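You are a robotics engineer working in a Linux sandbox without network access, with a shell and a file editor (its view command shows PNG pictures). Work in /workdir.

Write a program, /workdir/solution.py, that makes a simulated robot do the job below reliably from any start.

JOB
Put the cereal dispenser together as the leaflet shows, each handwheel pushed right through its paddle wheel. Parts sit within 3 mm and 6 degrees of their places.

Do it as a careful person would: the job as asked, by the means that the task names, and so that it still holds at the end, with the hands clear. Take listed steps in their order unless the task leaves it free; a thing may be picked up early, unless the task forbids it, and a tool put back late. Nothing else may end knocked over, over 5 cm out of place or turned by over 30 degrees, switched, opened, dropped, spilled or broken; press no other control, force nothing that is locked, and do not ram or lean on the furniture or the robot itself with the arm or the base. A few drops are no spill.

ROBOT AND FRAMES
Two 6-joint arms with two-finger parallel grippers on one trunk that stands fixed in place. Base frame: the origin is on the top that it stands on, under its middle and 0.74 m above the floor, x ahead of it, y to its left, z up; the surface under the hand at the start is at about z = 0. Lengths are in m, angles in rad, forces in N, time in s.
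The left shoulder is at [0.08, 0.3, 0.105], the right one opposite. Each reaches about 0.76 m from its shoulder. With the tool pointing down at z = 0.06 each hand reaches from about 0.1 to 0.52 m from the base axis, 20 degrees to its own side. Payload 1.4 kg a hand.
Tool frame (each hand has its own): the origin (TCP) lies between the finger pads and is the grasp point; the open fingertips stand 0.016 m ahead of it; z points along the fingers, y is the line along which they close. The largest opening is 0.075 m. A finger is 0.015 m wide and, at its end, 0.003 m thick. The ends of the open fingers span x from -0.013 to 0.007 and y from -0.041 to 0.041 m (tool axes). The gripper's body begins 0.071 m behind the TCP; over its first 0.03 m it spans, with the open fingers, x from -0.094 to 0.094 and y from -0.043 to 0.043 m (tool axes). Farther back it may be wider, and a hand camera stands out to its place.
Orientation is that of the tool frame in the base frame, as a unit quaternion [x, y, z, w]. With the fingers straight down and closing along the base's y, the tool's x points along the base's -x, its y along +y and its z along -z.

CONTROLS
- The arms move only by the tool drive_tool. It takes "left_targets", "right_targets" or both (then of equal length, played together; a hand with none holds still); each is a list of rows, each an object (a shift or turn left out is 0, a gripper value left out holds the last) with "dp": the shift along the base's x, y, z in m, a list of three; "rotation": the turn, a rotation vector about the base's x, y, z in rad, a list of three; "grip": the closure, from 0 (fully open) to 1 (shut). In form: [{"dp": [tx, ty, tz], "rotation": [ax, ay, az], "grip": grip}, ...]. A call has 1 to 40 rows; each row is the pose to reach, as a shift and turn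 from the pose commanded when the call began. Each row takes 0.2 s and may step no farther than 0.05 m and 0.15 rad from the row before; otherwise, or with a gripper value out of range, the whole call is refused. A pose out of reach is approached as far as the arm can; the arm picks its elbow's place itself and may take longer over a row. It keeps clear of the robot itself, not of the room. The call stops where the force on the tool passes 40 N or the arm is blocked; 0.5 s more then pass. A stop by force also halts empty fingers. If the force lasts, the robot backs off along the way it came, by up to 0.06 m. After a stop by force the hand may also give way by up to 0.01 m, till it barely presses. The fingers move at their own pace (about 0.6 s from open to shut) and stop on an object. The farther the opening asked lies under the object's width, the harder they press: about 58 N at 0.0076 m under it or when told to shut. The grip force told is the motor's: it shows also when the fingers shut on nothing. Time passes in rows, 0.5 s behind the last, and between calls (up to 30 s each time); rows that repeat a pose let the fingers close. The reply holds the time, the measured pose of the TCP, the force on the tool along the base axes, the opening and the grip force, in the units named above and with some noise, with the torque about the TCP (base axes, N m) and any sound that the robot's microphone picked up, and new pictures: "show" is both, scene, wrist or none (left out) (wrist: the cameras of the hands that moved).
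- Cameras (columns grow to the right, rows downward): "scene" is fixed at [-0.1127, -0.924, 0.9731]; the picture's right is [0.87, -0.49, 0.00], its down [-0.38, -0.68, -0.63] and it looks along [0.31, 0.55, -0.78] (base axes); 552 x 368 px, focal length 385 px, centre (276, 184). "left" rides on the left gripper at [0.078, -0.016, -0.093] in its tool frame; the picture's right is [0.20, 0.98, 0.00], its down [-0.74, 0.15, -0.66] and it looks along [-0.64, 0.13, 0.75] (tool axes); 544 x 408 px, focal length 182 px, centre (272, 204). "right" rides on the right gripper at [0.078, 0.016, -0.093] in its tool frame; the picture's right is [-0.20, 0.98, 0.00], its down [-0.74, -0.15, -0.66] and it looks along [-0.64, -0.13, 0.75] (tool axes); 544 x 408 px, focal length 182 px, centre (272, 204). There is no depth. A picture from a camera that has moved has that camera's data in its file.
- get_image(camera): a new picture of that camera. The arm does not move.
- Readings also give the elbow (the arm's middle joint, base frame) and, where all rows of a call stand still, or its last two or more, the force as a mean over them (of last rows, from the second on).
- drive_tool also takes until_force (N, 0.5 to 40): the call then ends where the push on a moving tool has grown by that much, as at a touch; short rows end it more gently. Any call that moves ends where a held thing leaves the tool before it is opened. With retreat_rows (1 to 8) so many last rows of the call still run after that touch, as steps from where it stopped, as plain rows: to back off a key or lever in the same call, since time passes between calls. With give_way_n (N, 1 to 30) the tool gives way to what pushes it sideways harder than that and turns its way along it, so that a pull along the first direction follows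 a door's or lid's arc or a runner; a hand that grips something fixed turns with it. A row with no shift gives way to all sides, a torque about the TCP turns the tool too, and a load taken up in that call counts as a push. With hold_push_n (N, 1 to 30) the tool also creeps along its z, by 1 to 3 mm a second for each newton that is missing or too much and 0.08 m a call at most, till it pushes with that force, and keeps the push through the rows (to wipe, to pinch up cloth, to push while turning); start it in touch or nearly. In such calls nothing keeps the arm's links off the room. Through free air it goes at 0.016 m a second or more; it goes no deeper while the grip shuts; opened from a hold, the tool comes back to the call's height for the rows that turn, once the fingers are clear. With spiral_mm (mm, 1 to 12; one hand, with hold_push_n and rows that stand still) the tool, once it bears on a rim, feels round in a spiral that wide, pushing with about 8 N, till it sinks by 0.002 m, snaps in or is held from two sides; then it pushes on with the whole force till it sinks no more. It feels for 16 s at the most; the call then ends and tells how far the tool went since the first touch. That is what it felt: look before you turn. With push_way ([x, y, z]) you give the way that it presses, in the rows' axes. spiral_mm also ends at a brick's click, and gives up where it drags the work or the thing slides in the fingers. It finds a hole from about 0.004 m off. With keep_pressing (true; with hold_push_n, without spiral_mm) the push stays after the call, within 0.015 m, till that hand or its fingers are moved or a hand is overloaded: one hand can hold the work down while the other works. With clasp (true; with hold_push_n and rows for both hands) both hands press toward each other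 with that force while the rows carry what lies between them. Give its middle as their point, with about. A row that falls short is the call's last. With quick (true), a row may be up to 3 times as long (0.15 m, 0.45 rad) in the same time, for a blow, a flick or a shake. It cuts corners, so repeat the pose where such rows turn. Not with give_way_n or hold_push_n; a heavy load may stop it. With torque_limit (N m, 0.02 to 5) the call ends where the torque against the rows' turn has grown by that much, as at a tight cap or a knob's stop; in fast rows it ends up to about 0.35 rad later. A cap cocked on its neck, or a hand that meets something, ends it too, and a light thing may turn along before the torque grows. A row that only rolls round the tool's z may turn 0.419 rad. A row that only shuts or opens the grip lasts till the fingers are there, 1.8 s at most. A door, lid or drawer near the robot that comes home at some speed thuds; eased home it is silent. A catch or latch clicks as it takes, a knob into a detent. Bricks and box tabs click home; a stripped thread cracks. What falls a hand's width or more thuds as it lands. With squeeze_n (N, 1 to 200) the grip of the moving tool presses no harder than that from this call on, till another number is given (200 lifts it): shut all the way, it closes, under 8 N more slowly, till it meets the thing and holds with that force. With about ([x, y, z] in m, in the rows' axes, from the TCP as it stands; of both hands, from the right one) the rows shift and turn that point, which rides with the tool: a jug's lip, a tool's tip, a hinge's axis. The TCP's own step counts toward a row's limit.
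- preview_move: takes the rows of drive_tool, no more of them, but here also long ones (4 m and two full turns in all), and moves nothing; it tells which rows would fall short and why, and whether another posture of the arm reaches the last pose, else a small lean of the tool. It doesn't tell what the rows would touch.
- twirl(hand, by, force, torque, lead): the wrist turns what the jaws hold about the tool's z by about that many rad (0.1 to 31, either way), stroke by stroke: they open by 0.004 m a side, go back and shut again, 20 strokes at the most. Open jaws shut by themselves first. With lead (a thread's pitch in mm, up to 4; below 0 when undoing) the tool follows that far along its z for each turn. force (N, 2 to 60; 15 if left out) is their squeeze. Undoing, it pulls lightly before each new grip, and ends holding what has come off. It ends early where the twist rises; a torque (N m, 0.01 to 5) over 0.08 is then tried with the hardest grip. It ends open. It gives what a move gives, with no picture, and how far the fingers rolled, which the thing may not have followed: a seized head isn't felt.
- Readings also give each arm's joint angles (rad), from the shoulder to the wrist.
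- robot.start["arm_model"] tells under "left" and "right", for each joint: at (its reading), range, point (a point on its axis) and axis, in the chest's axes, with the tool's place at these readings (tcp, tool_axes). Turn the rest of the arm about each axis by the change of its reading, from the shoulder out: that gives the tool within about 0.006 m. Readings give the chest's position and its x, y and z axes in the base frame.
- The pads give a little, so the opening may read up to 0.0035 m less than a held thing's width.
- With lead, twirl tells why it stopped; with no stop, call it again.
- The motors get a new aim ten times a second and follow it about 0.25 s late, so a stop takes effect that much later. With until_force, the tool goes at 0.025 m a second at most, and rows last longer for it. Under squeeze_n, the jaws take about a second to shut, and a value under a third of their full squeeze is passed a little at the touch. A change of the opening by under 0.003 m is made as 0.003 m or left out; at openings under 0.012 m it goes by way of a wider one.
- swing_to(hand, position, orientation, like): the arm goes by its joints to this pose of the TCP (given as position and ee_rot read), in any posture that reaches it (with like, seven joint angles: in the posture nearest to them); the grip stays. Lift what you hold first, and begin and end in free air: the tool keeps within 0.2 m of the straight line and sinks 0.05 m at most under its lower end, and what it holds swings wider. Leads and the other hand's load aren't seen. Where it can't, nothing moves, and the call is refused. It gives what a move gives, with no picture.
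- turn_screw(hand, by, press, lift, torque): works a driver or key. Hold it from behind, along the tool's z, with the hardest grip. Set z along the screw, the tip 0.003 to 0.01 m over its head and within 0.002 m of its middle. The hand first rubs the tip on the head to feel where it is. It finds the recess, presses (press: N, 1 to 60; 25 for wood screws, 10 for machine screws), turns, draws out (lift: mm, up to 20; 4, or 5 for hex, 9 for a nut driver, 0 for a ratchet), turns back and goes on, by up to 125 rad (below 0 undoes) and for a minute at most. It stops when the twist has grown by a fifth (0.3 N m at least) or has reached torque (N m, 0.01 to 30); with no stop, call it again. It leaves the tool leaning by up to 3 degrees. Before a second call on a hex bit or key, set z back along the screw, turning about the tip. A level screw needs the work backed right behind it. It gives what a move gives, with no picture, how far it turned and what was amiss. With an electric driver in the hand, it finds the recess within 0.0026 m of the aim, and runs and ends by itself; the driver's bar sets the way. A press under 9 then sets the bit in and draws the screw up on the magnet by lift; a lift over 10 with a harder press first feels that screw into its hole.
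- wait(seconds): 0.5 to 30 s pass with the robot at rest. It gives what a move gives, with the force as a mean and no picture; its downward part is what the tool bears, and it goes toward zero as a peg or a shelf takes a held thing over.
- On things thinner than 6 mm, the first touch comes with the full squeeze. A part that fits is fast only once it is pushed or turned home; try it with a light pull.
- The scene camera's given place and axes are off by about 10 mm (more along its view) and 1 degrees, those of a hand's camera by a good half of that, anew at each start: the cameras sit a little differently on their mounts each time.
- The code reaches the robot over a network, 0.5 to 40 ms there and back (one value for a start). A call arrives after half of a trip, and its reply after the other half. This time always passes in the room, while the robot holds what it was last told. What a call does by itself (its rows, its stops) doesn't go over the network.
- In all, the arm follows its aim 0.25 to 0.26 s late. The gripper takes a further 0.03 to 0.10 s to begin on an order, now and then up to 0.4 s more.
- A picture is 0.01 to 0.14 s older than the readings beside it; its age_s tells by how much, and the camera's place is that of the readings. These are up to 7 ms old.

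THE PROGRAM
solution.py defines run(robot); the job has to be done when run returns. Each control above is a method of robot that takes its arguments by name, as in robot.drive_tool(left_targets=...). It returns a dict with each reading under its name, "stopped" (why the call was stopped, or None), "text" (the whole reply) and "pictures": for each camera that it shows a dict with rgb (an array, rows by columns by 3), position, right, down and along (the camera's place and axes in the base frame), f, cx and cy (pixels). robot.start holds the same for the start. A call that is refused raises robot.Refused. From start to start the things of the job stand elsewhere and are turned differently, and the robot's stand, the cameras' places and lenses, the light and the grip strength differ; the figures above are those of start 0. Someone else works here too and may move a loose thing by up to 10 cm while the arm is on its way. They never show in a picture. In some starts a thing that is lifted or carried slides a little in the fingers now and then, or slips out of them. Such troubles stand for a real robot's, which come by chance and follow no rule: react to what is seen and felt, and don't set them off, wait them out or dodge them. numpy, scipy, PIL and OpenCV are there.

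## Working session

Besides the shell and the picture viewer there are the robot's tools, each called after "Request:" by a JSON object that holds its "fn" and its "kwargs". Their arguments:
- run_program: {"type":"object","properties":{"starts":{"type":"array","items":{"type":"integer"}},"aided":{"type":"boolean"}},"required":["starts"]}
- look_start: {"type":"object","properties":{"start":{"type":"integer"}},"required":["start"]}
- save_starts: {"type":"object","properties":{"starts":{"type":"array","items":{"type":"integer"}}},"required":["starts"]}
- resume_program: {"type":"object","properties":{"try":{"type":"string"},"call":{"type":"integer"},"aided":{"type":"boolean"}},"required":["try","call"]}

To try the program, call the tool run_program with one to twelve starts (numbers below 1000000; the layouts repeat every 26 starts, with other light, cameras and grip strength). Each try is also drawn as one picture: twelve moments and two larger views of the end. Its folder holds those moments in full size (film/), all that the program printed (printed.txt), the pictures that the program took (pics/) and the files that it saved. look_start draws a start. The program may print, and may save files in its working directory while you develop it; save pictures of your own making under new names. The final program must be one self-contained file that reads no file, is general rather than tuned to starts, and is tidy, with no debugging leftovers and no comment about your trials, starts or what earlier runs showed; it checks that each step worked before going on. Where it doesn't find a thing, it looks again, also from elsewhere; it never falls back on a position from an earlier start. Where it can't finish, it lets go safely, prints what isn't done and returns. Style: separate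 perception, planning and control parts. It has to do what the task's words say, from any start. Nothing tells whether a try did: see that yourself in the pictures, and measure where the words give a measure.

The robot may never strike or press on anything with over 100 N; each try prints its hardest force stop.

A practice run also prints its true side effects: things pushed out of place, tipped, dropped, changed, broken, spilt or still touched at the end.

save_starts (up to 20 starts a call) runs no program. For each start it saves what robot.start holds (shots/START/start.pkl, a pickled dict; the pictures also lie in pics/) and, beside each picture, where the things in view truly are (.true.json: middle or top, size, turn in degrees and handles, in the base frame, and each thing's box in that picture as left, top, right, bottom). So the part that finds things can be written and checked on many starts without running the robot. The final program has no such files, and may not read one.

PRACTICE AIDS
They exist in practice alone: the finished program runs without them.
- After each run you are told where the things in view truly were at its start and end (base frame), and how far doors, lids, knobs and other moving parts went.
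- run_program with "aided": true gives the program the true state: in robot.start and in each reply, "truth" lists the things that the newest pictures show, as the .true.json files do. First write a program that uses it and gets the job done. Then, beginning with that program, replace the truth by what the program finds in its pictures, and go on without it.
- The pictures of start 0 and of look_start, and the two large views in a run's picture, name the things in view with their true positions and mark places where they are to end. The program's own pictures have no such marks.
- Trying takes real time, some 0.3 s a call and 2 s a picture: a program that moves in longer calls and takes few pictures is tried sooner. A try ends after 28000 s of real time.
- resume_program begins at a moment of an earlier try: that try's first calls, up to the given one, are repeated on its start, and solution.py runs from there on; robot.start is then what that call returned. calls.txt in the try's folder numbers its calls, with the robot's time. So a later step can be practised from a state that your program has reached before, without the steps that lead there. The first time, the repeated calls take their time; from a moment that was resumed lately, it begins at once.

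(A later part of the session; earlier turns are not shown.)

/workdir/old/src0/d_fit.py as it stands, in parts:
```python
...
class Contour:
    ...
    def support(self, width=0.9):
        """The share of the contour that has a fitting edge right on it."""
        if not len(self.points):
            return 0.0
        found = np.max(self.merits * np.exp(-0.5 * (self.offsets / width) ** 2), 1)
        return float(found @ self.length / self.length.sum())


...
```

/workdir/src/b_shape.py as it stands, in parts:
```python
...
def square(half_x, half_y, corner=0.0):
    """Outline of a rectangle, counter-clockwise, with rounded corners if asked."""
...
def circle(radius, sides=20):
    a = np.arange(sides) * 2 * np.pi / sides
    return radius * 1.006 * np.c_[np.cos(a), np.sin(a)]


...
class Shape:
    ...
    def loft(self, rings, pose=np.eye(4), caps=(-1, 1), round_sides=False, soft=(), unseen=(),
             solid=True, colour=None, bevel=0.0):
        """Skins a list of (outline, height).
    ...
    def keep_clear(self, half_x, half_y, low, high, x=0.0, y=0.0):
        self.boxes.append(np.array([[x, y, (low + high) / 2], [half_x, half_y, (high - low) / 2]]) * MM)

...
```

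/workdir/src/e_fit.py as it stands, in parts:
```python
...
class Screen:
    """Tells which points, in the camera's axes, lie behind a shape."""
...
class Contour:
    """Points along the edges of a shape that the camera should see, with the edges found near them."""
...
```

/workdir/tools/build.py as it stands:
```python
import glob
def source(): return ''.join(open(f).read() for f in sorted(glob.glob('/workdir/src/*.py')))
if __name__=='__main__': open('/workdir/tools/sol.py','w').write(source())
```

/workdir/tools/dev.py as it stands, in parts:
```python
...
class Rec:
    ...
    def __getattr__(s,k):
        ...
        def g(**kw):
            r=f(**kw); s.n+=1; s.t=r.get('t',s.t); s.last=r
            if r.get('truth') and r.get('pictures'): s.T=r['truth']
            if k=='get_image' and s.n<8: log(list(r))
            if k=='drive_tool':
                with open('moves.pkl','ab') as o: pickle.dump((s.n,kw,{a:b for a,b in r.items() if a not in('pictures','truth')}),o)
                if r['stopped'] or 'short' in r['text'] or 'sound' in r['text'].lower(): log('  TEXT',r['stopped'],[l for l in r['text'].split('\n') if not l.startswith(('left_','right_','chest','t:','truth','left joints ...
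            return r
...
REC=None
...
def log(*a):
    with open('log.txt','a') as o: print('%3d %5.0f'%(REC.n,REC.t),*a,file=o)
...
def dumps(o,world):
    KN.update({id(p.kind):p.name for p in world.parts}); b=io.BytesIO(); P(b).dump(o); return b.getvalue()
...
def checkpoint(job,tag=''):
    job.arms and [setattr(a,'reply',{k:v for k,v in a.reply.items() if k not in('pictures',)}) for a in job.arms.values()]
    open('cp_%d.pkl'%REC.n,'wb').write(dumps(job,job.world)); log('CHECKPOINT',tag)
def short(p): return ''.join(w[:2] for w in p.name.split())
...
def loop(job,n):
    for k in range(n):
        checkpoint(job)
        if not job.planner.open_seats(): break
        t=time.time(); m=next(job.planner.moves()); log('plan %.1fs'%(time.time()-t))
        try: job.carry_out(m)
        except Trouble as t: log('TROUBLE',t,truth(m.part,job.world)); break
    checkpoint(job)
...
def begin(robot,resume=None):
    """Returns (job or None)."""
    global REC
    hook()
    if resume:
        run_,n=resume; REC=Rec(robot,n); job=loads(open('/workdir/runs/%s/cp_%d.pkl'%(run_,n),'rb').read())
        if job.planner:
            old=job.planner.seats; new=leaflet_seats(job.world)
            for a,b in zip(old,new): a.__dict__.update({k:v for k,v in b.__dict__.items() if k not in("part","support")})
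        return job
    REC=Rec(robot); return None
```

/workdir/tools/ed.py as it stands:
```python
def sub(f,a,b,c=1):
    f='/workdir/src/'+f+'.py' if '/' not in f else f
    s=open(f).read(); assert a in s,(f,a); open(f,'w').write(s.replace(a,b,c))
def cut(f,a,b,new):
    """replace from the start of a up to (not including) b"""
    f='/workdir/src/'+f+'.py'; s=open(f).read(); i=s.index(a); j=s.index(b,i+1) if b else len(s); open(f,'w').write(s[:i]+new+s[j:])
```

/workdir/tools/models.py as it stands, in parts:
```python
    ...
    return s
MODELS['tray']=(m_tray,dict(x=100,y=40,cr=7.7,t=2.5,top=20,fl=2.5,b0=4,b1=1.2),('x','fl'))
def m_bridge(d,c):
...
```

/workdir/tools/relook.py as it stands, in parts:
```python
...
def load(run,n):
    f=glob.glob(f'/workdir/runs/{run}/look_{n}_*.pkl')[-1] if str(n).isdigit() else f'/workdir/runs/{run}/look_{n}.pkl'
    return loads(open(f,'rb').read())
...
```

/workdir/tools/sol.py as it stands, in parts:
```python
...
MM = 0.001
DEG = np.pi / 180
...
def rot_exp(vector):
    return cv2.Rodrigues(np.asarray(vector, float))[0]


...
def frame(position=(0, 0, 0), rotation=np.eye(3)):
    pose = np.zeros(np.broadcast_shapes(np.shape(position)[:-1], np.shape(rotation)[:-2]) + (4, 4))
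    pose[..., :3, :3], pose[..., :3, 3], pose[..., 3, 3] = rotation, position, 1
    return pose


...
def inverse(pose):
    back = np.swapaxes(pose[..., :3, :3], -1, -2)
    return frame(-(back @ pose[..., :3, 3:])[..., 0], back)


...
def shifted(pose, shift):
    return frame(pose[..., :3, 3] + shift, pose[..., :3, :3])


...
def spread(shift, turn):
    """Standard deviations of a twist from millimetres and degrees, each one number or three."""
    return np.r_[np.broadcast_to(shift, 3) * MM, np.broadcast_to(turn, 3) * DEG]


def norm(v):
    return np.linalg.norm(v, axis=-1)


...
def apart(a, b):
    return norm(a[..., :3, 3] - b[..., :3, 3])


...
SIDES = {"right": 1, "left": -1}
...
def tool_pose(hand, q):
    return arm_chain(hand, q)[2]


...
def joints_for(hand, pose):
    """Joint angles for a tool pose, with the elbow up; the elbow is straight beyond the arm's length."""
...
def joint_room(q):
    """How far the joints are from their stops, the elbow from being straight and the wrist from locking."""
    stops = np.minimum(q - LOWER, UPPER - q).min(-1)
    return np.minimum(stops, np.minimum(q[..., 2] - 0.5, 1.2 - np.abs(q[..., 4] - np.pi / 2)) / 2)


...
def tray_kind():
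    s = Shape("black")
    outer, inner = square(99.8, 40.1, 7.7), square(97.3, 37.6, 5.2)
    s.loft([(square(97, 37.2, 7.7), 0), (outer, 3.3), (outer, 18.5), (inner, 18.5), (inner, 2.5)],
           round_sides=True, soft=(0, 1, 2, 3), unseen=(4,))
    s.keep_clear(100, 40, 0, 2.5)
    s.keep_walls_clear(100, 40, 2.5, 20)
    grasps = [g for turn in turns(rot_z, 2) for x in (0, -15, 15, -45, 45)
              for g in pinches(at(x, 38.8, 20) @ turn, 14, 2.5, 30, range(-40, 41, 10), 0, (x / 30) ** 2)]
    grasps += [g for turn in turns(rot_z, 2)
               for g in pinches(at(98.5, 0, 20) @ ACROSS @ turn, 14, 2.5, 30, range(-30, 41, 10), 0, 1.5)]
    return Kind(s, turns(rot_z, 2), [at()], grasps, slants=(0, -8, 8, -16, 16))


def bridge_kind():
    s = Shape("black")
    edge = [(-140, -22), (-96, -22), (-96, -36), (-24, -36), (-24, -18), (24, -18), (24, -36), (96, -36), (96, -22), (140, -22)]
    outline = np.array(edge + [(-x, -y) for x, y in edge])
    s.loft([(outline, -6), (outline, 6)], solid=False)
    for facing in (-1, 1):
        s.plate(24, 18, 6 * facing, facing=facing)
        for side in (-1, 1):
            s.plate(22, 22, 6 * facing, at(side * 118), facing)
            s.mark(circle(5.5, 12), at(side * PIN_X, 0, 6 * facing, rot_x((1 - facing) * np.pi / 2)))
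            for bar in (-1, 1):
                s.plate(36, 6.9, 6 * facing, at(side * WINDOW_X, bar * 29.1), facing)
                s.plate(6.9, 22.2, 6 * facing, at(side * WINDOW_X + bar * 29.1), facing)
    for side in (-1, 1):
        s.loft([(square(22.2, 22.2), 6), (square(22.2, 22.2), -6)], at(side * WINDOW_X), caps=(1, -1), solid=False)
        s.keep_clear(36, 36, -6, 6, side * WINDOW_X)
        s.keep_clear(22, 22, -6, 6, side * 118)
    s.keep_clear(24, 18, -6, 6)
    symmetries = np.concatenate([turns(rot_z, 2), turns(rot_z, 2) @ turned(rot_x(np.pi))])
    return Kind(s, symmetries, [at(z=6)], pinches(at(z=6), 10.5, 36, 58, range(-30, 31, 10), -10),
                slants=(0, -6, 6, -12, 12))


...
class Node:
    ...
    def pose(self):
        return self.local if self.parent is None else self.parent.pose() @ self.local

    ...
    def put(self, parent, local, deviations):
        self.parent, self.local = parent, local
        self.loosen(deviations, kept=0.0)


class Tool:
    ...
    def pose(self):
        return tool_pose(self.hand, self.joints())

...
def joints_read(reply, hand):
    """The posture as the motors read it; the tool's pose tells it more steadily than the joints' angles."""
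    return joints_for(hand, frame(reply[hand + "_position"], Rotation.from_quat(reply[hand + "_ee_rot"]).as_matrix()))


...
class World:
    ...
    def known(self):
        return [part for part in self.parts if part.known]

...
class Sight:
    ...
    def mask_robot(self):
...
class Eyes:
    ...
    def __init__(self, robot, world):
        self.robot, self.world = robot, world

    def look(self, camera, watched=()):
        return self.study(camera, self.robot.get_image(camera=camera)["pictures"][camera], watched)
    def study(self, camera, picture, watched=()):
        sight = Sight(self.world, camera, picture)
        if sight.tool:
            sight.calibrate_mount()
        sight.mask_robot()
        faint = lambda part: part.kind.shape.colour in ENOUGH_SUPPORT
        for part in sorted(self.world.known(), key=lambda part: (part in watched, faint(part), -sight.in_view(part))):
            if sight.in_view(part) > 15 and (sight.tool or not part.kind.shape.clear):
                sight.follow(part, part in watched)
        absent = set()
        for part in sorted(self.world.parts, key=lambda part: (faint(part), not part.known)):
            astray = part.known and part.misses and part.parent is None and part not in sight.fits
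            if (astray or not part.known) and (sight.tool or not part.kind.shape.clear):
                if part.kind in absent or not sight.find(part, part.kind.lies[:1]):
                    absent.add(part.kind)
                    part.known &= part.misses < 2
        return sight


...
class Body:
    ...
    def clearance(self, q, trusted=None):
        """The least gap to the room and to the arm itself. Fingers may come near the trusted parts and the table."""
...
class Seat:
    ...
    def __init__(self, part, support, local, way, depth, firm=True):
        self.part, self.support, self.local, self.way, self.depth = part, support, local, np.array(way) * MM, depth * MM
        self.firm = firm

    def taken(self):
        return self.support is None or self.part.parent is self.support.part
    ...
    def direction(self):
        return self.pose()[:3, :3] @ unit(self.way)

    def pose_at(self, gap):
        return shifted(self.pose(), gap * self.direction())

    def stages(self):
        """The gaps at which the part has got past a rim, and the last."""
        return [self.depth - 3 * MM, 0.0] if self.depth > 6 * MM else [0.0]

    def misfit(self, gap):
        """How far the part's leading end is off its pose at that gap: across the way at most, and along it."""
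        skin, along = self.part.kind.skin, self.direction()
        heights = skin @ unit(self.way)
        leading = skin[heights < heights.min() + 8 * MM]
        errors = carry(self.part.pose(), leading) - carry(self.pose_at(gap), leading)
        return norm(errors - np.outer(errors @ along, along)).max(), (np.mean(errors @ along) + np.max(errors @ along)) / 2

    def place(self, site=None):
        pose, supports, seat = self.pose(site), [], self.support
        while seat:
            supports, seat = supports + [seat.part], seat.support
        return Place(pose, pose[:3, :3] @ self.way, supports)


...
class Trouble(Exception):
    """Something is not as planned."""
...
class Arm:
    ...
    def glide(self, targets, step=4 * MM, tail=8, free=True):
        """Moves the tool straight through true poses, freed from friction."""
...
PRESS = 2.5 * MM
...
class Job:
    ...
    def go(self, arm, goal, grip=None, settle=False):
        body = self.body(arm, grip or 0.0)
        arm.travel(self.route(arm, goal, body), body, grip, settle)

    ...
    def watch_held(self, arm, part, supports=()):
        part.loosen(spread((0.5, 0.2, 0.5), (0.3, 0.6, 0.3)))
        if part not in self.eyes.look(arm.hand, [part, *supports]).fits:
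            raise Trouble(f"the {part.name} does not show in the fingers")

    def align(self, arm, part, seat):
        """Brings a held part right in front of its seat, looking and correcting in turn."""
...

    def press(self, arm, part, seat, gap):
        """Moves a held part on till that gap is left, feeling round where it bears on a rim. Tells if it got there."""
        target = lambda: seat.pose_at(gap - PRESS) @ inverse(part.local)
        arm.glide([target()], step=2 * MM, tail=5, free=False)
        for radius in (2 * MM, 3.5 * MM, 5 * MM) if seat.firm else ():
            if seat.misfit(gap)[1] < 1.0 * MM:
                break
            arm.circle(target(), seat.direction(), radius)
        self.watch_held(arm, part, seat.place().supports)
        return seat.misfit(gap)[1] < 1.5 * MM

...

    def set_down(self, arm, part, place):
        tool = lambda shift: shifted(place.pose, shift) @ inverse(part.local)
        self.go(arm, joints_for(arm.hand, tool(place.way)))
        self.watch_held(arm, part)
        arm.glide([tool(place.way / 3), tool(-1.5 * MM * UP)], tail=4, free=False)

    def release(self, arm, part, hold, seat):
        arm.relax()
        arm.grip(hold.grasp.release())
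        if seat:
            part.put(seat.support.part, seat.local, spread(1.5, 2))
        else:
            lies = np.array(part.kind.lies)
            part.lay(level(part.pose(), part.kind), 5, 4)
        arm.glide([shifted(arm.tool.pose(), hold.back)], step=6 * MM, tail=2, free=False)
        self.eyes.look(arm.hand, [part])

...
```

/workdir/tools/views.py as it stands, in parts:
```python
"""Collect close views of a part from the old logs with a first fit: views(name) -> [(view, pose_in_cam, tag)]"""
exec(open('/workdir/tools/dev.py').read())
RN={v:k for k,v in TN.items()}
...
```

View /workdir/view/b.png

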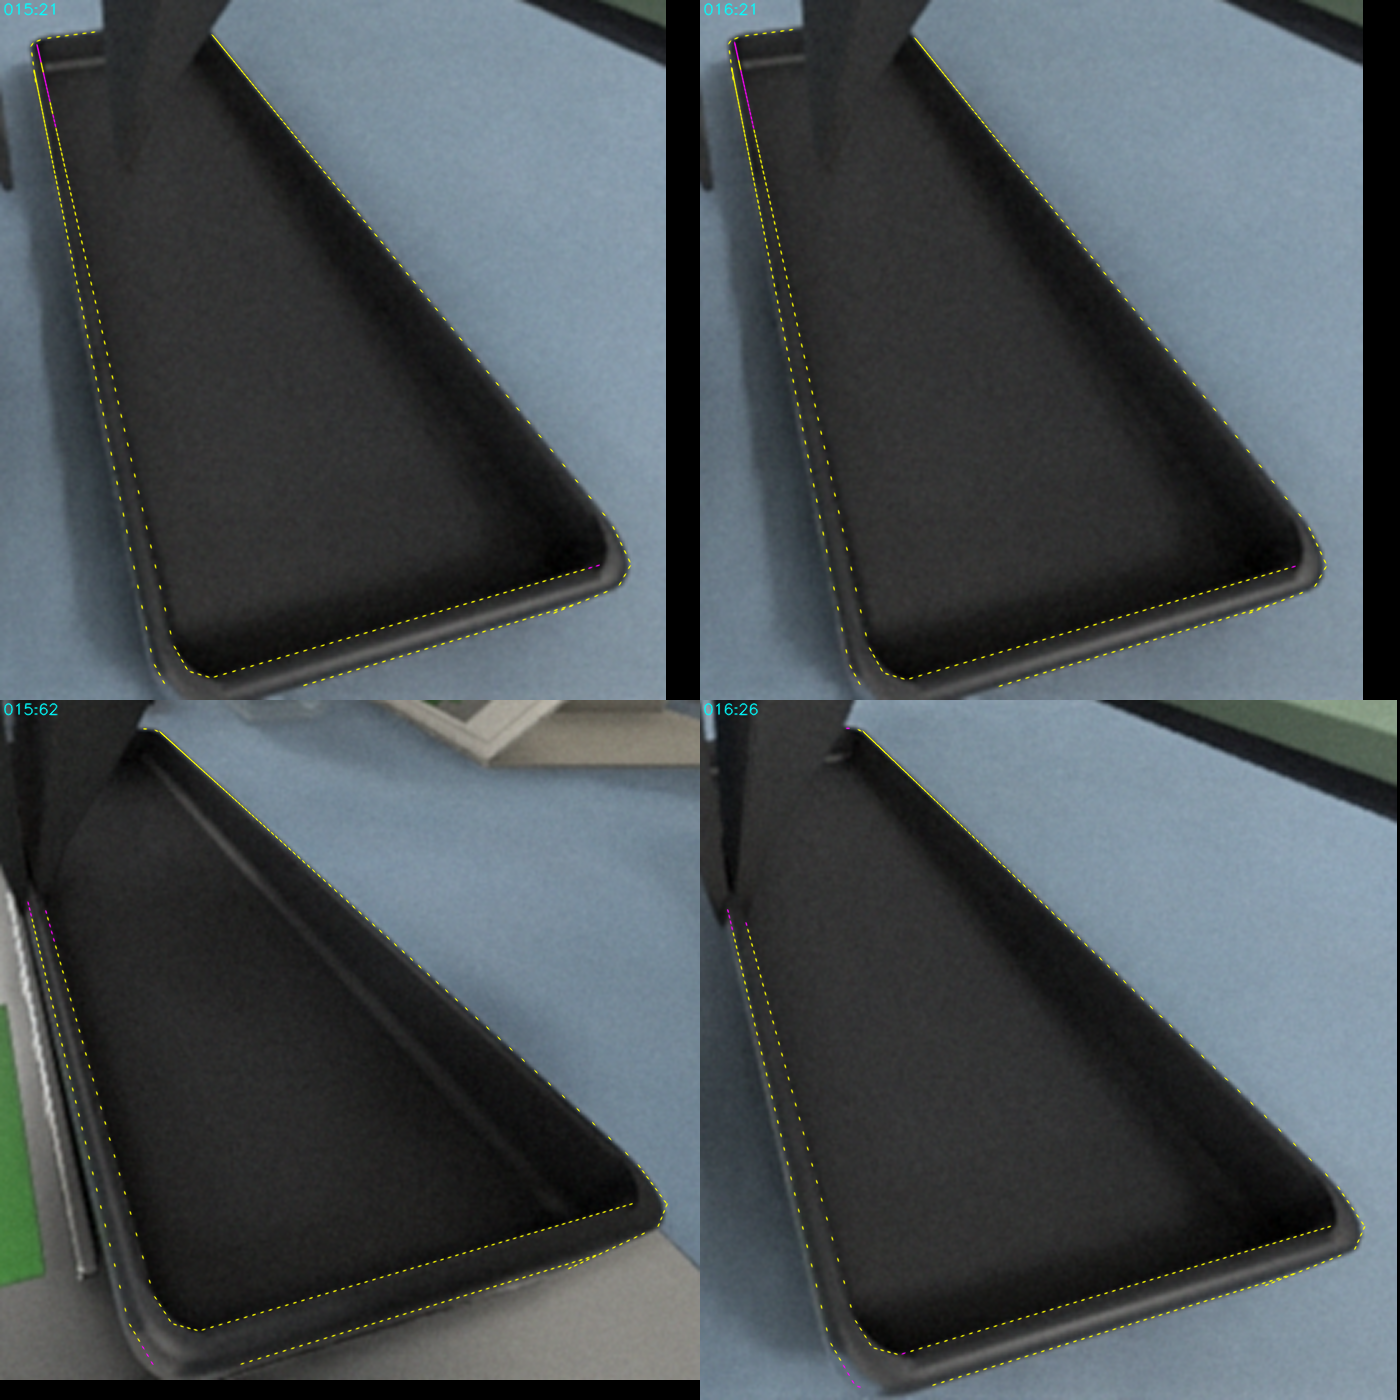

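```bash
cd /workdir && export OMP_NUM_THREADS=1 OPENBLAS_NUM_THREADS=1 && sed -i "s/dict(x=100,y=40,cr=7.7,t=2.5,top=20,fl=2.5,b0=4,b1=1.2),('x','fl')/dict(x=100,y=40,cr=7.7,t=2.5,top=20,fl=2.5,b0=4,b1=0.5),('x','y','top','fl')/" tools/models.py && MAXD=.45 python3 tools/refine.py tray 016:11-47 015:11-36 014:44| cut -c1-400
```

```text
cr=6.99(0.09) t=2.81(0.03) b0=9.82(0.58) b1=-1.27(0.47)
[('016:19', 0.57), ('016:21', 0.57), ('016:26', 0.67), ('016:29', 0.66), ('016:33', 0.67), ('016:36', 0.7), ('016:39', 0.66), ('016:43', 0.73), ('016:47', 0.65), ('015:19', 0.59), ('015:21', 0.57), ('015:26', 0.67), ('015:28', 0.71), ('015:32', 0.65), ('015:36', 0.64), ('014:44', 0.68)]
```

```bash
cd /workdir && export OMP_NUM_THREADS=1 OPENBLAS_NUM_THREADS=1 && python3 - <<'E'
exec(open('/workdir/tools/ed.py').read())
cut('d_parts','    outer, inner = square(99.8','    s.keep_clear(100, 40, 0, 2.5)','''    outer, inner = square(100.2, 40.2, 7.2), square(97.3, 37.3, 4.3)
    s.loft([(outer, 0), (outer, 20), (inner, 20), (inner, 2.5)], round_sides=True, soft=(0, 1, 2), unseen=(3,), bevel=(7, 0, 0, 0))
''')
sub('d_parts','s.loft([(outline, -6), (outline, 6)], solid=False)','s.loft([(outline, -5.8), (outline, 5.8)], solid=False)')
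sub('d_parts','s.loft([(square(22.2, 22.2), 6), (square(22.2, 22.2), -6)]','s.loft([(square(22.2, 22.2), 5.8), (square(22.2, 22.2), -5.8)]')
cut('k_plan','    def stages(self)','    def misfit','''    def stages(self):
        """Gaps to reach one after the other, past the rim and home, each with how far short the part may stay."""
        home = (0.0, np.clip(0.35 * self.depth, 1.6 * MM, 4 * MM))
        return [(self.depth - 7 * MM, 3.5 * MM), home] if self.depth > 12 * MM else [home]

''')
cut('p_job','    def press(self','    def set_down','''    def press(self, arm, part, seat, gap, slack):
        """Moves a held part on till that gap is left, feeling round where it bears on a rim. Tells if it got there."""
        target = lambda: seat.pose_at(gap - PRESS * (gap == 0)) @ inverse(part.local)
        arm.glide([target()], step=2 * MM, tail=5, free=False)
        for radius in (2 * MM, 3.5 * MM, 5 * MM) if seat.firm else ():
            if seat.misfit(gap)[1] < 0.8 * slack:
                break
            arm.circle(target(), seat.direction(), radius)
        self.watch_held(arm, part, seat.place().supports)
        return seat.misfit(gap)[1] < slack

    def vantage(self, arm, part, seat):
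        """A tool pose near the front of a seat from which its supports show past the held part."""
        front, body = seat.pose_at(norm(seat.way)) @ inverse(part.local), self.body(arm)
        poses = shifted(front, np.mgrid[-0.06:0.07:0.03, -0.06:0.07:0.03, 0.02:0.06:0.03].reshape(3, -1).T)
        q = joints_for(arm.hand, poses)
        poses = poses[(joint_room(q) > 0.1) & (body.clearance(q) > 0.02)]
        merits = [min(self.eyes.would_show(arm.hand, pose, seat.place().supports), 200) - 1500 * apart(pose, front) for pose in poses]
        return poses[np.argmax(merits)] if len(poses) else front

    def insert(self, arm, part, seat):
        self.go(arm, joints_for(arm.hand, self.vantage(arm, part, seat)))
        self.watch_held(arm, part, seat.place().supports)
        self.go(arm, joints_for(arm.hand, seat.pose_at(norm(seat.way)) @ inverse(part.local)), settle=True)
        for _ in range(3):
            self.align(arm, part, seat)
            if all(self.press(arm, part, seat, *stage) for stage in seat.stages()):
                return
        raise Trouble(f"the {part.name} does not go in")

''')
sub('p_job','part.put(seat.support.part, seat.local, spread(1.5, 2))','part.put(seat.support.part, seat.local, seat.play)')
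sub('k_plan','''        self.firm = firm
''','''        self.firm = firm
        self.play = spread((1, 1, 0.4), (0.4, 0.4, 0.07 / part.kind.radius))
''')
sub('g_sight','''        self.robot, self.world = robot, world

''','''        self.robot, self.world, self.views = robot, world, {}

    def would_show(self, hand, tool, parts):
        """How much of these parts' edges a hand's camera would see, past what it holds, from a tool pose."""
        mount = self.world.cameras[hand].local
        held = [Screen(p.kind.shape, inverse(mount) @ p.local) for p in self.world.known()
                if p.parent is self.world.tools[hand] and not p.kind.shape.clear]
        return sum(Contour(self.views[hand], p.kind.shape, inverse(tool @ mount) @ p.pose(), held, 40).length.sum() for p in parts)

''')
sub('g_sight','''        sight.mask_robot()
''','''        sight.mask_robot()
        self.views[camera] = sight.view
''')
sub('/workdir/tools/dev.py','''    open('cp_%d.pkl'%REC.n,'wb').write(dumps(job,job.world)); log('CHECKPOINT',tag)''','''    v=job.eyes.views; job.eyes.views={}
    open('cp_%d.pkl'%REC.n,'wb').write(dumps(job,job.world)); log('CHECKPOINT',tag); job.eyes.views=v''')
sub('/workdir/tools/dev.py','        if job.planner:\n','        job.eyes.views={}\n        if job.planner:\n')
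sub('/workdir/tools/dev.py',"            if k=='get_image' and s.n<8: log(list(r))\n","")
E
python3 tools/build.py
cat > solution.py <<'E'
exec(open('/workdir/tools/dev.py').read())
def run(robot):
    job=begin(robot,('016_start1',64)); loop(job,6)
E
cat > tools/lg <<'E'
#!/bin/bash
# lg [run] [from] : compact log
d=$(ls -d /workdir/runs/${1:-}* | tail -1); [ -z "$1" ] && d=$(ls -d /workdir/runs/* | tail -1)
echo $d; awk -v a=${2:-0} -v b=${3:-99999} '$1>=a && $1<=b' $d/log.txt | grep -v -E "${X:-glide err|CHECKPOINT|plan 0}" | sed 's/np.float64//g;s/  */ /g' | cut -c1-${W:-150}; tail -5 $d/printed.txt
E
chmod +x tools/lg
```

```text
(no output)
```

Request:
{"fn": "resume_program", "kwargs": {"try": "016_start1", "call": 64, "aided": true}}

```text
start 1: the program ran to its end; ended at 310 s after 94 calls; force stops 0; side effects: cd wheel0 is still touched; picture: runs/017_start1/film.png
truly, at the start (base frame, m): dispenser stand middle [0.255, -0.199, 0.065], turned -81.0 degrees; crumb tray middle [0.265, -0.661, 0.01], turned -3.0 degrees; dispenser bridge middle [0.281, 0.29, 0.006], turned -19.0 degrees; dispenser chute middle [0.133, 0.01, 0.033], turned -100.0 degrees; paddle wheel middle [0.296, 0.053, 0.019], turned -99.0 degrees; orange handwheel middle [0.217, 0.162, 0.017], turned -90.0 degrees; cereal hopper middle [0.394, 0.025, 0.065], turned -87.0 degrees; orange hopper lid middle [0.33, 0.142, 0.016], turned -90.0 degrees; dispenser chute middle [0.166, -0.41, 0.033], turned -77.0 degrees; paddle wheel middle [0.135, -0.484, 0.019], turned -95.0 degrees; green handwheel middle [0.217, -0.562, 0.017], turned -90.0 degrees; cereal hopper middle [0.431, -0.319, 0.065], turned -114.0 degrees; green hopper lid middle [0.403, -0.465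, 0.016], turned -101.0 degrees; dispenser leaflet middle [0.584, 0.126, 0.133], turned -93.0 degrees
truly, at the end (base frame, m): dispenser stand middle [0.255, -0.199, 0.065], turned -81.0 degrees; crumb tray middle [0.254, -0.199, 0.026], turned 99.0 degrees; dispenser bridge middle [0.254, -0.2, 0.116], turned -81.0 degrees; dispenser chute middle [0.245, -0.141, 0.139], turned -81.0 degrees; paddle wheel middle [0.244, -0.141, 0.157], turned -81.0 degrees; orange handwheel middle [0.217, 0.162, 0.017], turned -90.0 degrees; cereal hopper middle [0.394, 0.025, 0.065], turned -87.0 degrees; orange hopper lid middle [0.33, 0.142, 0.016], turned -90.0 degrees; dispenser chute middle [0.263, -0.259, 0.139], turned -81.0 degrees; paddle wheel middle [0.135, -0.484, 0.019], turned -95.0 degrees; green handwheel middle [0.217, -0.562, 0.017], turned -90.0 degrees; cereal hopper middle [0.431, -0.319, 0.065], turned -114.0 degrees; green hopper lid middle [0.403, -0.465, 0.016], turned -101.0 degrees; dispenser leaflet middle [0.584, 0.126, 0.133], turned -93.0 degrees
```

```bash
cd /workdir && tools/lg
```

```text
/workdir/runs/017_start1
 64 0 MOVE bridge right 4.6 seat [ 79. 34. 81. 59. 70. -80.] [ 21. -10. 111. 74. 69. -79.]
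 67 135 look right 0.2s br 0.51/443
 69 139 look right 0.1s br 0.47/529
 72 146 grip (0.0, 200) 0.0353 50.3
 74 148 look right 0.1s br 0.47/486
 76 154 look right 0.2s st 0.40/123 br 0.57/485
 78 160 misfit@23 1.3 -2.1 [ 1. -0.8 -2.2 -0.3 -0. -0. ]
 79 162 misfit@23 1.8 -1.4 [-0.6 -1.1 -1.4 -0.2 0. 0.2]
 80 165 misfit@23 1.4 -0.2 [-0.3 -1.1 -0.5 0.1 0.2 -0.1]
 81 165 look right 0.2s st 0.58/62 br 0.54/486
 81 165 misfit@23 0.3 0.2 [-0.1 -0. 0.2 0. -0. 0.1]
 82 168 misfit@13 0.9 2.0 [-0.8 -0.1 1.8 0.1 0.2 0. ]
 83 168 look right 0.2s st 0.66/48 br 0.54/487
 83 168 misfit@13 0.6 2.5 [-0.6 -0.2 2.2 0. -0.3 -0. ]
 84 172 misfit@0 0.7 1.4 [-0.2 0.4 1.3 0.3 -0. -0.1]
 85 172 look right 0.2s st 0.52/24 br 0.52/486
 85 172 misfit@0 2.1 1.9 [ 0.6 0.4 1.5 0.1 -0.3 0.6]
 87 174 grip (0.049,) 0.0493 0.1
 89 176 look right 0.2s br 0.51/501
 89 176 DONE bridge [-0.1 -0.3 0.7 0. 0. 0.4] T [ -0. 0. 116.] yaw 0 tilt 0 z [0.11, 0.122] stand [0.255, -0.199] -81
 89 176 MOVE chute left 1.1 seat [ 69. -10. 129. 32. 76. -26.] [ 63. 29. 60. 61. 82. -14.]
 92 187 look left 0.2s ch 0.54/235
 94 190 look left 0.2s ch 0.58/278
 97 198 grip (0.0, 200) 0.0574 49.6
 99 200 look left 0.2s ch 0.51/235
101 204 look left 0.3s st 0.47/176 br 0.62/144 ch 0.46/234
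103 211 misfit@19 0.7 -3.3 [-0.1 -0.7 -3.4 -0.2 0.4 -0.1]
104 211 look left 0.3s st 0.48/111 br 0.59/171 ch 0.50/213
104 211 misfit@19 0.9 -4.5 [ 0.1 -0.7 -4.7 -0.2 0.7 -0.4]
105 213 misfit@9 0.5 -7.7 [ 0.2 -0.3 -7.9 -0.3 0.9 -0.3]
106 213 look left 0.3s st 0.52/136 br 0.67/162 ch 0.52/207
106 213 misfit@9 0.4 -8.5 [-0.2 -0.1 -8.8 -0.4 1.2 -0.3]
107 216 misfit@0 0.6 -0.5 [ 0.3 -0.5 -0.6 -0.1 0.1 -0. ]
108 216 look left 0.3s st 0.54/136 br 0.66/165 ch 0.51/207
108 216 misfit@0 0.3 0.0 [ 0.2 -0. -0. -0.1 0. -0. ]
110 218 grip (0.07100000000000001,) 0.0714 0.1
112 220 look left 0.2s ch 0.53/230
112 220 DONE chute [ 0.1 0.4 0. -0.2 0.1 0. ] T [-58.7 0.2 139. ] yaw 0 tilt 0 z [0.106, 0.172] stand [0.255, -0.199] -81
112 220 MOVE chute right 0.6 seat [-45. -30. 139. 59. 73. -58.] [ 13. -19. 110. 68. 91. 1.]
115 229 look right 0.1s ch 0.63/211
117 233 look right 0.3s !st 0.22/439 ch 0.58/225
120 241 grip (0.0, 200) 0.057 50.0
122 243 look right 0.4s !st 0.25/389 ch 0.52/201
124 247 look right 0.3s br 0.42/449 ch 0.44/201
126 253 misfit@19 0.9 0.2 [-0.8 0.2 0.2 0.1 0. 0.1]
127 256 misfit@19 0.8 0.0 [-0.3 0.7 -0. 0.2 -0.1 0.1]
128 258 misfit@19 0.6 -0.3 [ 0.2 0.6 -0.3 0. -0.1 -0. ]
129 258 look right 0.3s br 0.43/418 ch 0.48/201
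129 258 misfit@19 1.0 -0.1 [-0.5 0.8 -0.1 0.1 0.1 0. ]
130 261 misfit@9 1.0 -0.5 [ 0.3 -0.8 -0.5 0.1 0.1 -0.2]
131 261 look right 0.3s br 0.42/390 ch 0.51/182
131 261 misfit@9 1.3 -0.4 [ 0.1 -1.2 -0.4 -0.3 0. -0.2]
132 264 misfit@0 1.2 0.9 [ 0.8 -0.8 0.8 0.5 -0. -0.2]
133 264 look right 0.3s br 0.48/385 ch 0.52/182
133 264 misfit@0 0.9 0.8 [ 0.2 -0.8 0.7 0.6 0.1 -0.2]
135 266 grip (0.07100000000000001,) 0.0711 0.0
137 268 look right 0.3s ch 0.59/223
137 268 DONE chute [ 0.2 -0.9 0.2 -0.1 0.1 0. ] T [ 60.5 -1.5 139. ] yaw 0 tilt 0 z [0.106, 0.172] stand [0.255, -0.199] -81
137 268 MOVE paddle wheel right 3.8 seat [ 62. 30. 84. 53. 118. 67.] [ 46. -18. 107. 64. 107. 32.]
139 273 look right 0.3s !tr 0.21/145 pawh 0.49/182
141 277 look right 0.3s !tr 0.01/136 pawh 0.49/208 !grli 0.00/111
144 284 grip (0.0, 200) 0.022 50.2
146 286 look right 0.3s !tr 0.01/135 !orli 0.30/334 pawh 0.49/178 !grli 0.00/99
148 291 look right 0.4s br 0.46/358 ch 0.63/213 pawh 0.49/177
150 297 misfit@25 2.2 -1.3 [ 1.7 1. -1.4 -0. -0.5 -0.2]
151 300 misfit@25 0.6 -0.9 [ 0.3 0.4 -1. 0.2 -0.2 -0. ]
152 300 look right 0.4s br 0.48/364 ch 0.54/179 pawh 0.43/164
152 300 misfit@25 1.6 -1.0 [ 1.4 0.6 -1.1 0.2 -0.1 -0.2]
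153 303 misfit@25 0.7 -1.3 [ 0.4 0.5 -1.3 0. -0.2 -0. ]
154 303 look right 0.4s br 0.50/363 ch 0.56/179 pawh 0.45/165
154 303 misfit@25 0.8 -1.3 [ 0.7 0.3 -1.4 -0.1 -0.2 -0.1]
155 306 misfit@15 1.0 1.4 [ 1. -0.3 1.4 0.1 0.2 -0.1]
156 306 look right 0.4s br 0.49/364 ch 0.58/190 pawh 0.40/136
156 306 misfit@15 1.1 1.7 [ 1. -0.5 1.7 -0. 0.2 -0. ]
157 310 misfit@0 0.8 0.4 [-0.7 -0.3 0.3 0.2 0.2 0. ]
158 310 look right 0.4s br 0.50/372 ch 0.53/194 !pawh 0.33/49
158 310 TROUBLE the paddle wheel does not show in the fingers T [-59. -1.8 157. ] yaw 0 tilt 91 z [0.138, 0.177] stand [0.255, -0.199] -81
```

```bash
cd /workdir && export OMP_NUM_THREADS=1 OPENBLAS_NUM_THREADS=1 && COLS=3 python3 tools/relook.py 017 117,131,141,146,152,158 1 | cut -c1-300; X="look|CHECK|misfit|plan" tools/lg 017 89 137 | cut -c1-100
```

```text
117 br 0.60/125 tr 0.44/131 grli 0.59/56 grha 0.62/71 pawh 0.47/295 ch 0.35/50 !st 0.22/439 ho 0.51/159 ho 0.50/122 ch 0.58/225
131 tr 0.57/200 ch 0.58/323 grli 0.59/125 ho 0.37/61 ho 0.59/183 br 0.42/390 ch 0.51/182
141 br 0.58/110 orli 0.34/327 orha 0.45/63 !tr 0.01/136 !ch 0.15/88 !grli 0.00/111 ho 0.54/51 ho 0.35/146 pawh 0.49/208
146 br 0.51/113 orha 0.41/73 !orli 0.30/334 !tr 0.01/135 !ch 0.13/72 !ch 0.02/9 !grli 0.00/99 ho 0.39/42 ho 0.33/149 pawh 0.49/178
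152 tr 0.49/142 ch 0.55/229 orli 0.44/206 orha 0.47/19 ho 0.51/222 ho 0.49/92 br 0.48/364 ch 0.54/179 pawh 0.43/164
158 tr 0.52/198 ch 0.48/236 orli 0.41/228 !orha 0.35/11 ho 0.53/207 ho 0.52/69 br 0.50/372 ch 0.53/194 !pawh 0.33/49
/workdir/runs/017_start1
 89 176 DONE bridge [-0.1 -0.3 0.7 0. 0. 0.4] T [ -0. 0. 116.] yaw 0 tilt 0 z [0.11, 0.122] stand [0
 89 176 MOVE chute left 1.1 seat [ 69. -10. 129. 32. 76. -26.] [ 63. 29. 60. 61. 82. -14.]
 95 194 glide err [-0.22 -0.34 1.72] [-0.19 -0.05 -0.01] F [-0.5, -0.3, 0.7]
 96 197 glide err [-1.18 0.21 -1.48] [ 0.02 -0.02 -0.21] F [-0.6, 0.8, -0.4]
 97 198 grip (0.0, 200) 0.0574 49.6
 98 200 glide err [-1.23 3.79 -7.71] [ 0.99 0.47 -0.1 ] F [-0.4, 1.0, -3.4]
103 211 glide err [-0.37 -0.43 -3.4 ] [ 0.33 0.3 -0.12] F [2.6, -3.0, 3.1]
105 213 glide err [ 0.24 -1.09 -7.86] [ 0.84 0.46 -0.33] F [3.2, -5.0, 2.0]
107 216 glide err [-0.29 -0.52 1.94] [ 0.1 0.09 -0.05] F [0.3, -1.8, 2.0]
110 218 grip (0.07100000000000001,) 0.0714 0.1
111 220 glide err [-0.18 -4.92 -9.67] [0.6 0.3 0.1] F [1.4, -3.4, -0.7]
112 220 DONE chute [ 0.1 0.4 0. -0.2 0.1 0. ] T [-58.7 0.2 139. ] yaw 0 tilt 0 z [0.106, 0.172] stan
112 220 MOVE chute right 0.6 seat [-45. -30. 139. 59. 73. -58.] [ 13. -19. 110. 68. 91. 1.]
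118 237 glide err [ 0.67 -0.41 1.68] [-0.27 -0.25 -0.42] F [1.5, 0.3, 1.8]
119 239 glide err [ 0.07 -0.24 -0.23] [-0.04 -0.1 -0.01] F [0.7, -0.7, 1.2]
120 241 grip (0.0, 200) 0.057 50.0
121 243 glide err [ 0.14 0.37 -3.95] [0.11 0.14 0.03] F [-1.7, 0.8, -3.6]
126 253 glide err [-0.01 0.82 0.16] [ 0.05 -0.05 0.11] F [1.4, -0.6, -0.1]
127 256 glide err [ 0.47 0.5 -0.02] [-0.06 -0.17 0.09] F [1.1, 0.0, 1.2]
128 258 glide err [ 0.59 0.03 -0.27] [-0.06 -0.04 -0.03] F [-0.6, 0.3, -1.2]
130 261 glide err [-0.82 -0.51 -0.52] [ 0.08 -0.07 -0.23] F [-0.6, 1.6, -0.6]
132 264 glide err [-1.2 -0.98 3.25] [ 0.05 -0.51 -0.18] F [-0.4, 1.4, 2.3]
135 266 grip (0.07100000000000001,) 0.0711 0.0
136 268 glide err [ 2.73 -0.5 -0.57] [ 0.13 -0.43 -0.2 ] F [0.1, 0.4, -0.4]
137 268 DONE chute [ 0.2 -0.9 0.2 -0.1 0.1 0. ] T [ 60.5 -1.5 139. ] yaw 0 tilt 0 z [0.106, 0.172] s
137 268 MOVE paddle wheel right 3.8 seat [ 62. 30. 84. 53. 118. 67.] [ 46. -18. 107. 64. 107. 32.]
```

View /workdir/view/a.png

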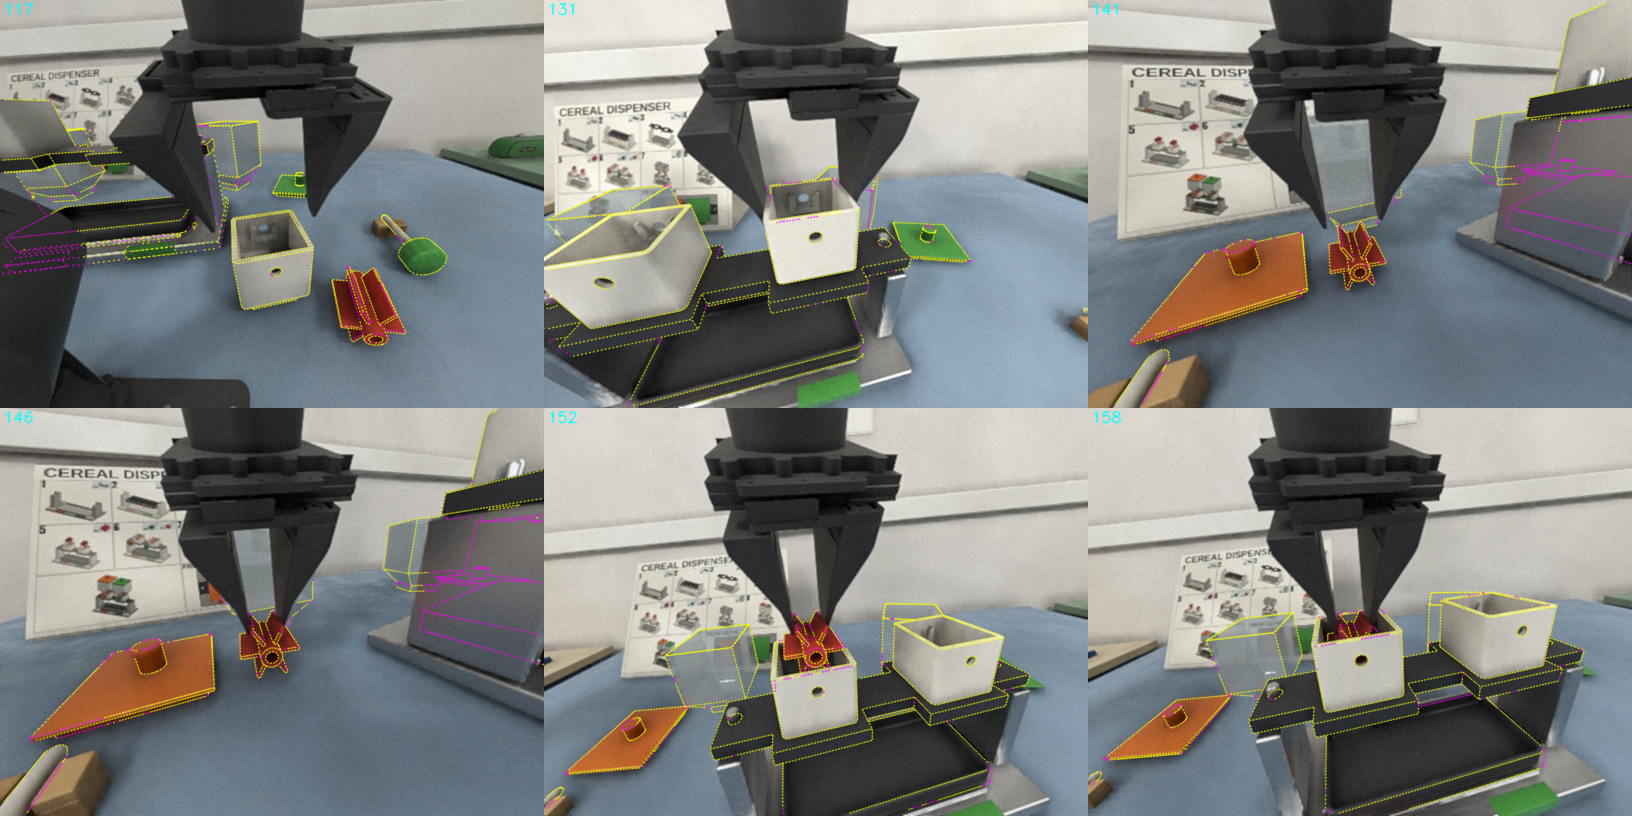

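```bash
cd /workdir && export OMP_NUM_THREADS=1 OPENBLAS_NUM_THREADS=1 && cat > tools/devs.py <<'E'
exec(open('/workdir/tools/dbg.py').read())
def moves(*runs):
    M={}
    for run,upto in runs:
        with open(glob.glob(f'/workdir/runs/{run}*/moves.pkl')[0],'rb') as f:
            while 1:
                try: n,kw,r=pickle.load(f)
                except EOFError: break
                if n<=upto: M[n]=(kw,r)
    return M
def track(M,start):
    st=pickle.load(open(f'/workdir/shots/{start}/start.pkl','rb')); C={h:tool_pose(h,joints_read(st,h)) for h in SIDES}; out=[]
    for n in sorted(M):
        kw,r=M[n]; h='left' if 'left_targets' in kw else 'right'; rows=kw[h+'_targets']
        P=np.array([frame(C[h][:3,3]+t['dp'],rot_exp(t['rotation'])@C[h][:3,:3]) for t in rows]); C[h]=P[-1]
        out.append((n,h,joints_for(h,P),joints_read(r,h),r,kw))
    return out
if __name__=='__main__':
    for n,h,Q,q,r,kw in track(moves(('016',64),('017',999)),1):
        if 90<=n<=136: print(n,h[0],len(Q),(q/DEG).round(0)[:4],'dev',((q-Q[-1])/DEG).round(2),'dz %.1f'%((tool_pose(h,q)-tool_pose(h,Q[-1]))[2,3]/MM),r[h+'_contact_force'])
E
python3 tools/devs.py
```

```text
90 r 27 [-59. -29. 103.  86.] dev [ 0.82  0.43  1.03 -0.66 -0.57 -0.56] dz -5.2 [1.0, -0.4, -3.1]
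91 l 21 [ 57. -14. 121.  44.] dev [-0.52 -0.79 -1.09  1.15  0.92  1.06] dz 8.0 [0.6, 0.3, 3.2]
93 l 15 [ 70. -11. 124.  40.] dev [-0.24 -0.01 -0.14  0.13  0.52  0.33] dz 0.4 [-0.2, 0.6, -0.4]
95 l 17 [ 70. -10. 129.  32.] dev [-0.18 -0.22 -0.27  0.27  0.38  0.3 ] dz 2.0 [-0.5, -0.3, 0.7]
96 l 10 [ 70. -10. 130.  32.] dev [ 0.02 -0.14  0.13 -0.13  0.39  0.29] dz -0.1 [-0.6, 0.8, -0.4]
97 l 1 [ 70. -10. 130.  32.] dev [ 0.07 -0.14  0.11 -0.12  0.41  0.33] dz 0.0 [-0.1, 1.0, 0.2]
98 l 8 [ 70. -11. 126.  37.] dev [-0.2   0.32  1.14 -0.43  0.24  0.09] dz -7.5 [-0.4, 1.0, -3.4]
100 l 16 [63. 24. 56. 69.] dev [-0.33 -1.48  0.19  0.75 -1.19  0.89] dz 9.4 [0.1, 0.5, 1.8]
102 l 13 [64. 30. 53. 67.] dev [ 0.09 -0.33  0.52  0.31 -0.2  -0.24] dz -0.7 [-1.7, 2.9, -2.1]
103 l 11 [64. 30. 55. 65.] dev [ 0.07  0.12  0.46  0.2  -0.16 -0.14] dz -3.8 [2.6, -3.0, 3.1]
105 l 9 [64. 29. 59. 62.] dev [ 0.06  1.    0.41  0.24 -0.27 -0.44] dz -10.5 [3.2, -5.0, 2.0]
107 l 8 [64. 28. 62. 59.] dev [ 0.12  0.44 -0.76  1.09 -0.1  -0.13] dz -0.7 [0.3, -1.8, 2.0]
109 l 1 [64. 28. 62. 59.] dev [ 0.06  0.03  0.34  0.24 -0.1  -0.11] dz -2.5 [-1.1, 3.3, -1.4]
110 l 1 [64. 28. 62. 59.] dev [ 0.06  0.04  0.31  0.26 -0.1  -0.11] dz -2.4 [-1.5, 3.4, -2.1]
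111 l 9 [64. 27. 59. 65.] dev [ 0.41  1.16  0.78 -0.67  0.16  0.24] dz -12.4 [1.4, -3.4, -0.7]
113 l 29 [-48. -29. 101.  80.] dev [ 0.69  0.66 -1.17 -0.95  0.72 -0.77] dz 5.0 [2.9, 1.4, 4.3]
114 r 8 [-53. -30. 119.  78.] dev [-1.25  0.55 -0.96  1.35  0.62  0.21] dz 2.7 [0.5, -1.9, 3.1]
116 r 16 [-46. -31. 133.  71.] dev [-0.14 -0.25 -0.03  0.49  0.39 -0.13] dz 0.6 [2.2, 1.3, 0.4]
118 r 17 [-46. -29. 140.  63.] dev [ 0.15 -0.14 -0.26  0.33  0.33  0.19] dz 1.4 [1.5, 0.3, 1.8]
119 r 10 [-46. -28. 140.  63.] dev [ 0.02 -0.03 -0.11  0.21  0.24 -0.11] dz 0.5 [0.7, -0.7, 1.2]
120 r 1 [-46. -28. 140.  63.] dev [ 0.02  0.01 -0.15  0.21  0.24 -0.11] dz 0.6 [0.1, 0.3, -0.1]
121 r 8 [-46. -29. 136.  68.] dev [ 0.21  0.13  0.67 -0.58  0.29  0.06] dz -3.3 [-1.7, 0.8, -3.6]
123 r 17 [ 12. -15.  99.  81.] dev [-0.08 -0.64  1.69 -1.42 -0.78 -0.54] dz -5.0 [-3.1, -1.0, -3.9]
125 r 11 [ 11. -17. 105.  78.] dev [-0.21  0.15  0.09  0.6  -0.06 -0.25] dz -1.1 [-1.6, 0.1, 0.0]
126 r 11 [ 12. -17. 106.  76.] dev [ 0.05  0.15 -0.05  0.5  -0.05 -0.1 ] dz -0.4 [1.4, -0.6, -0.1]
127 r 10 [ 12. -17. 106.  76.] dev [ 0.15  0.13  0.01  0.34  0.07 -0.09] dz -0.6 [1.1, 0.0, 1.2]
128 r 10 [ 11. -17. 106.  76.] dev [ 0.11  0.22  0.    0.29  0.11 -0.07] dz -0.8 [-0.6, 0.3, -1.2]
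130 r 11 [ 11. -18. 109.  74.] dev [ 0.   -0.1   0.32  0.18  0.04  0.06] dz -1.2 [-0.6, 1.6, -0.6]
132 r 12 [ 11. -19. 112.  72.] dev [ 0.   -0.41 -0.29  0.69  0.15 -0.02] dz 2.4 [-0.4, 1.4, 2.3]
134 r 1 [ 11. -19. 112.  72.] dev [ 0.02  0.17  0.    0.33 -0.04 -0.03] dz -0.7 [-0.3, 1.8, -1.2]
135 r 1 [ 11. -19. 112.  72.] dev [ 0.16  0.19 -0.01  0.34  0.09 -0.02] dz -0.7 [0.4, -0.2, -0.5]
136 r 9 [ 11. -17. 103.  78.] dev [-0.16  0.28  0.14 -0.39 -0.03 -0.12] dz -1.4 [0.1, 0.4, -0.4]
```

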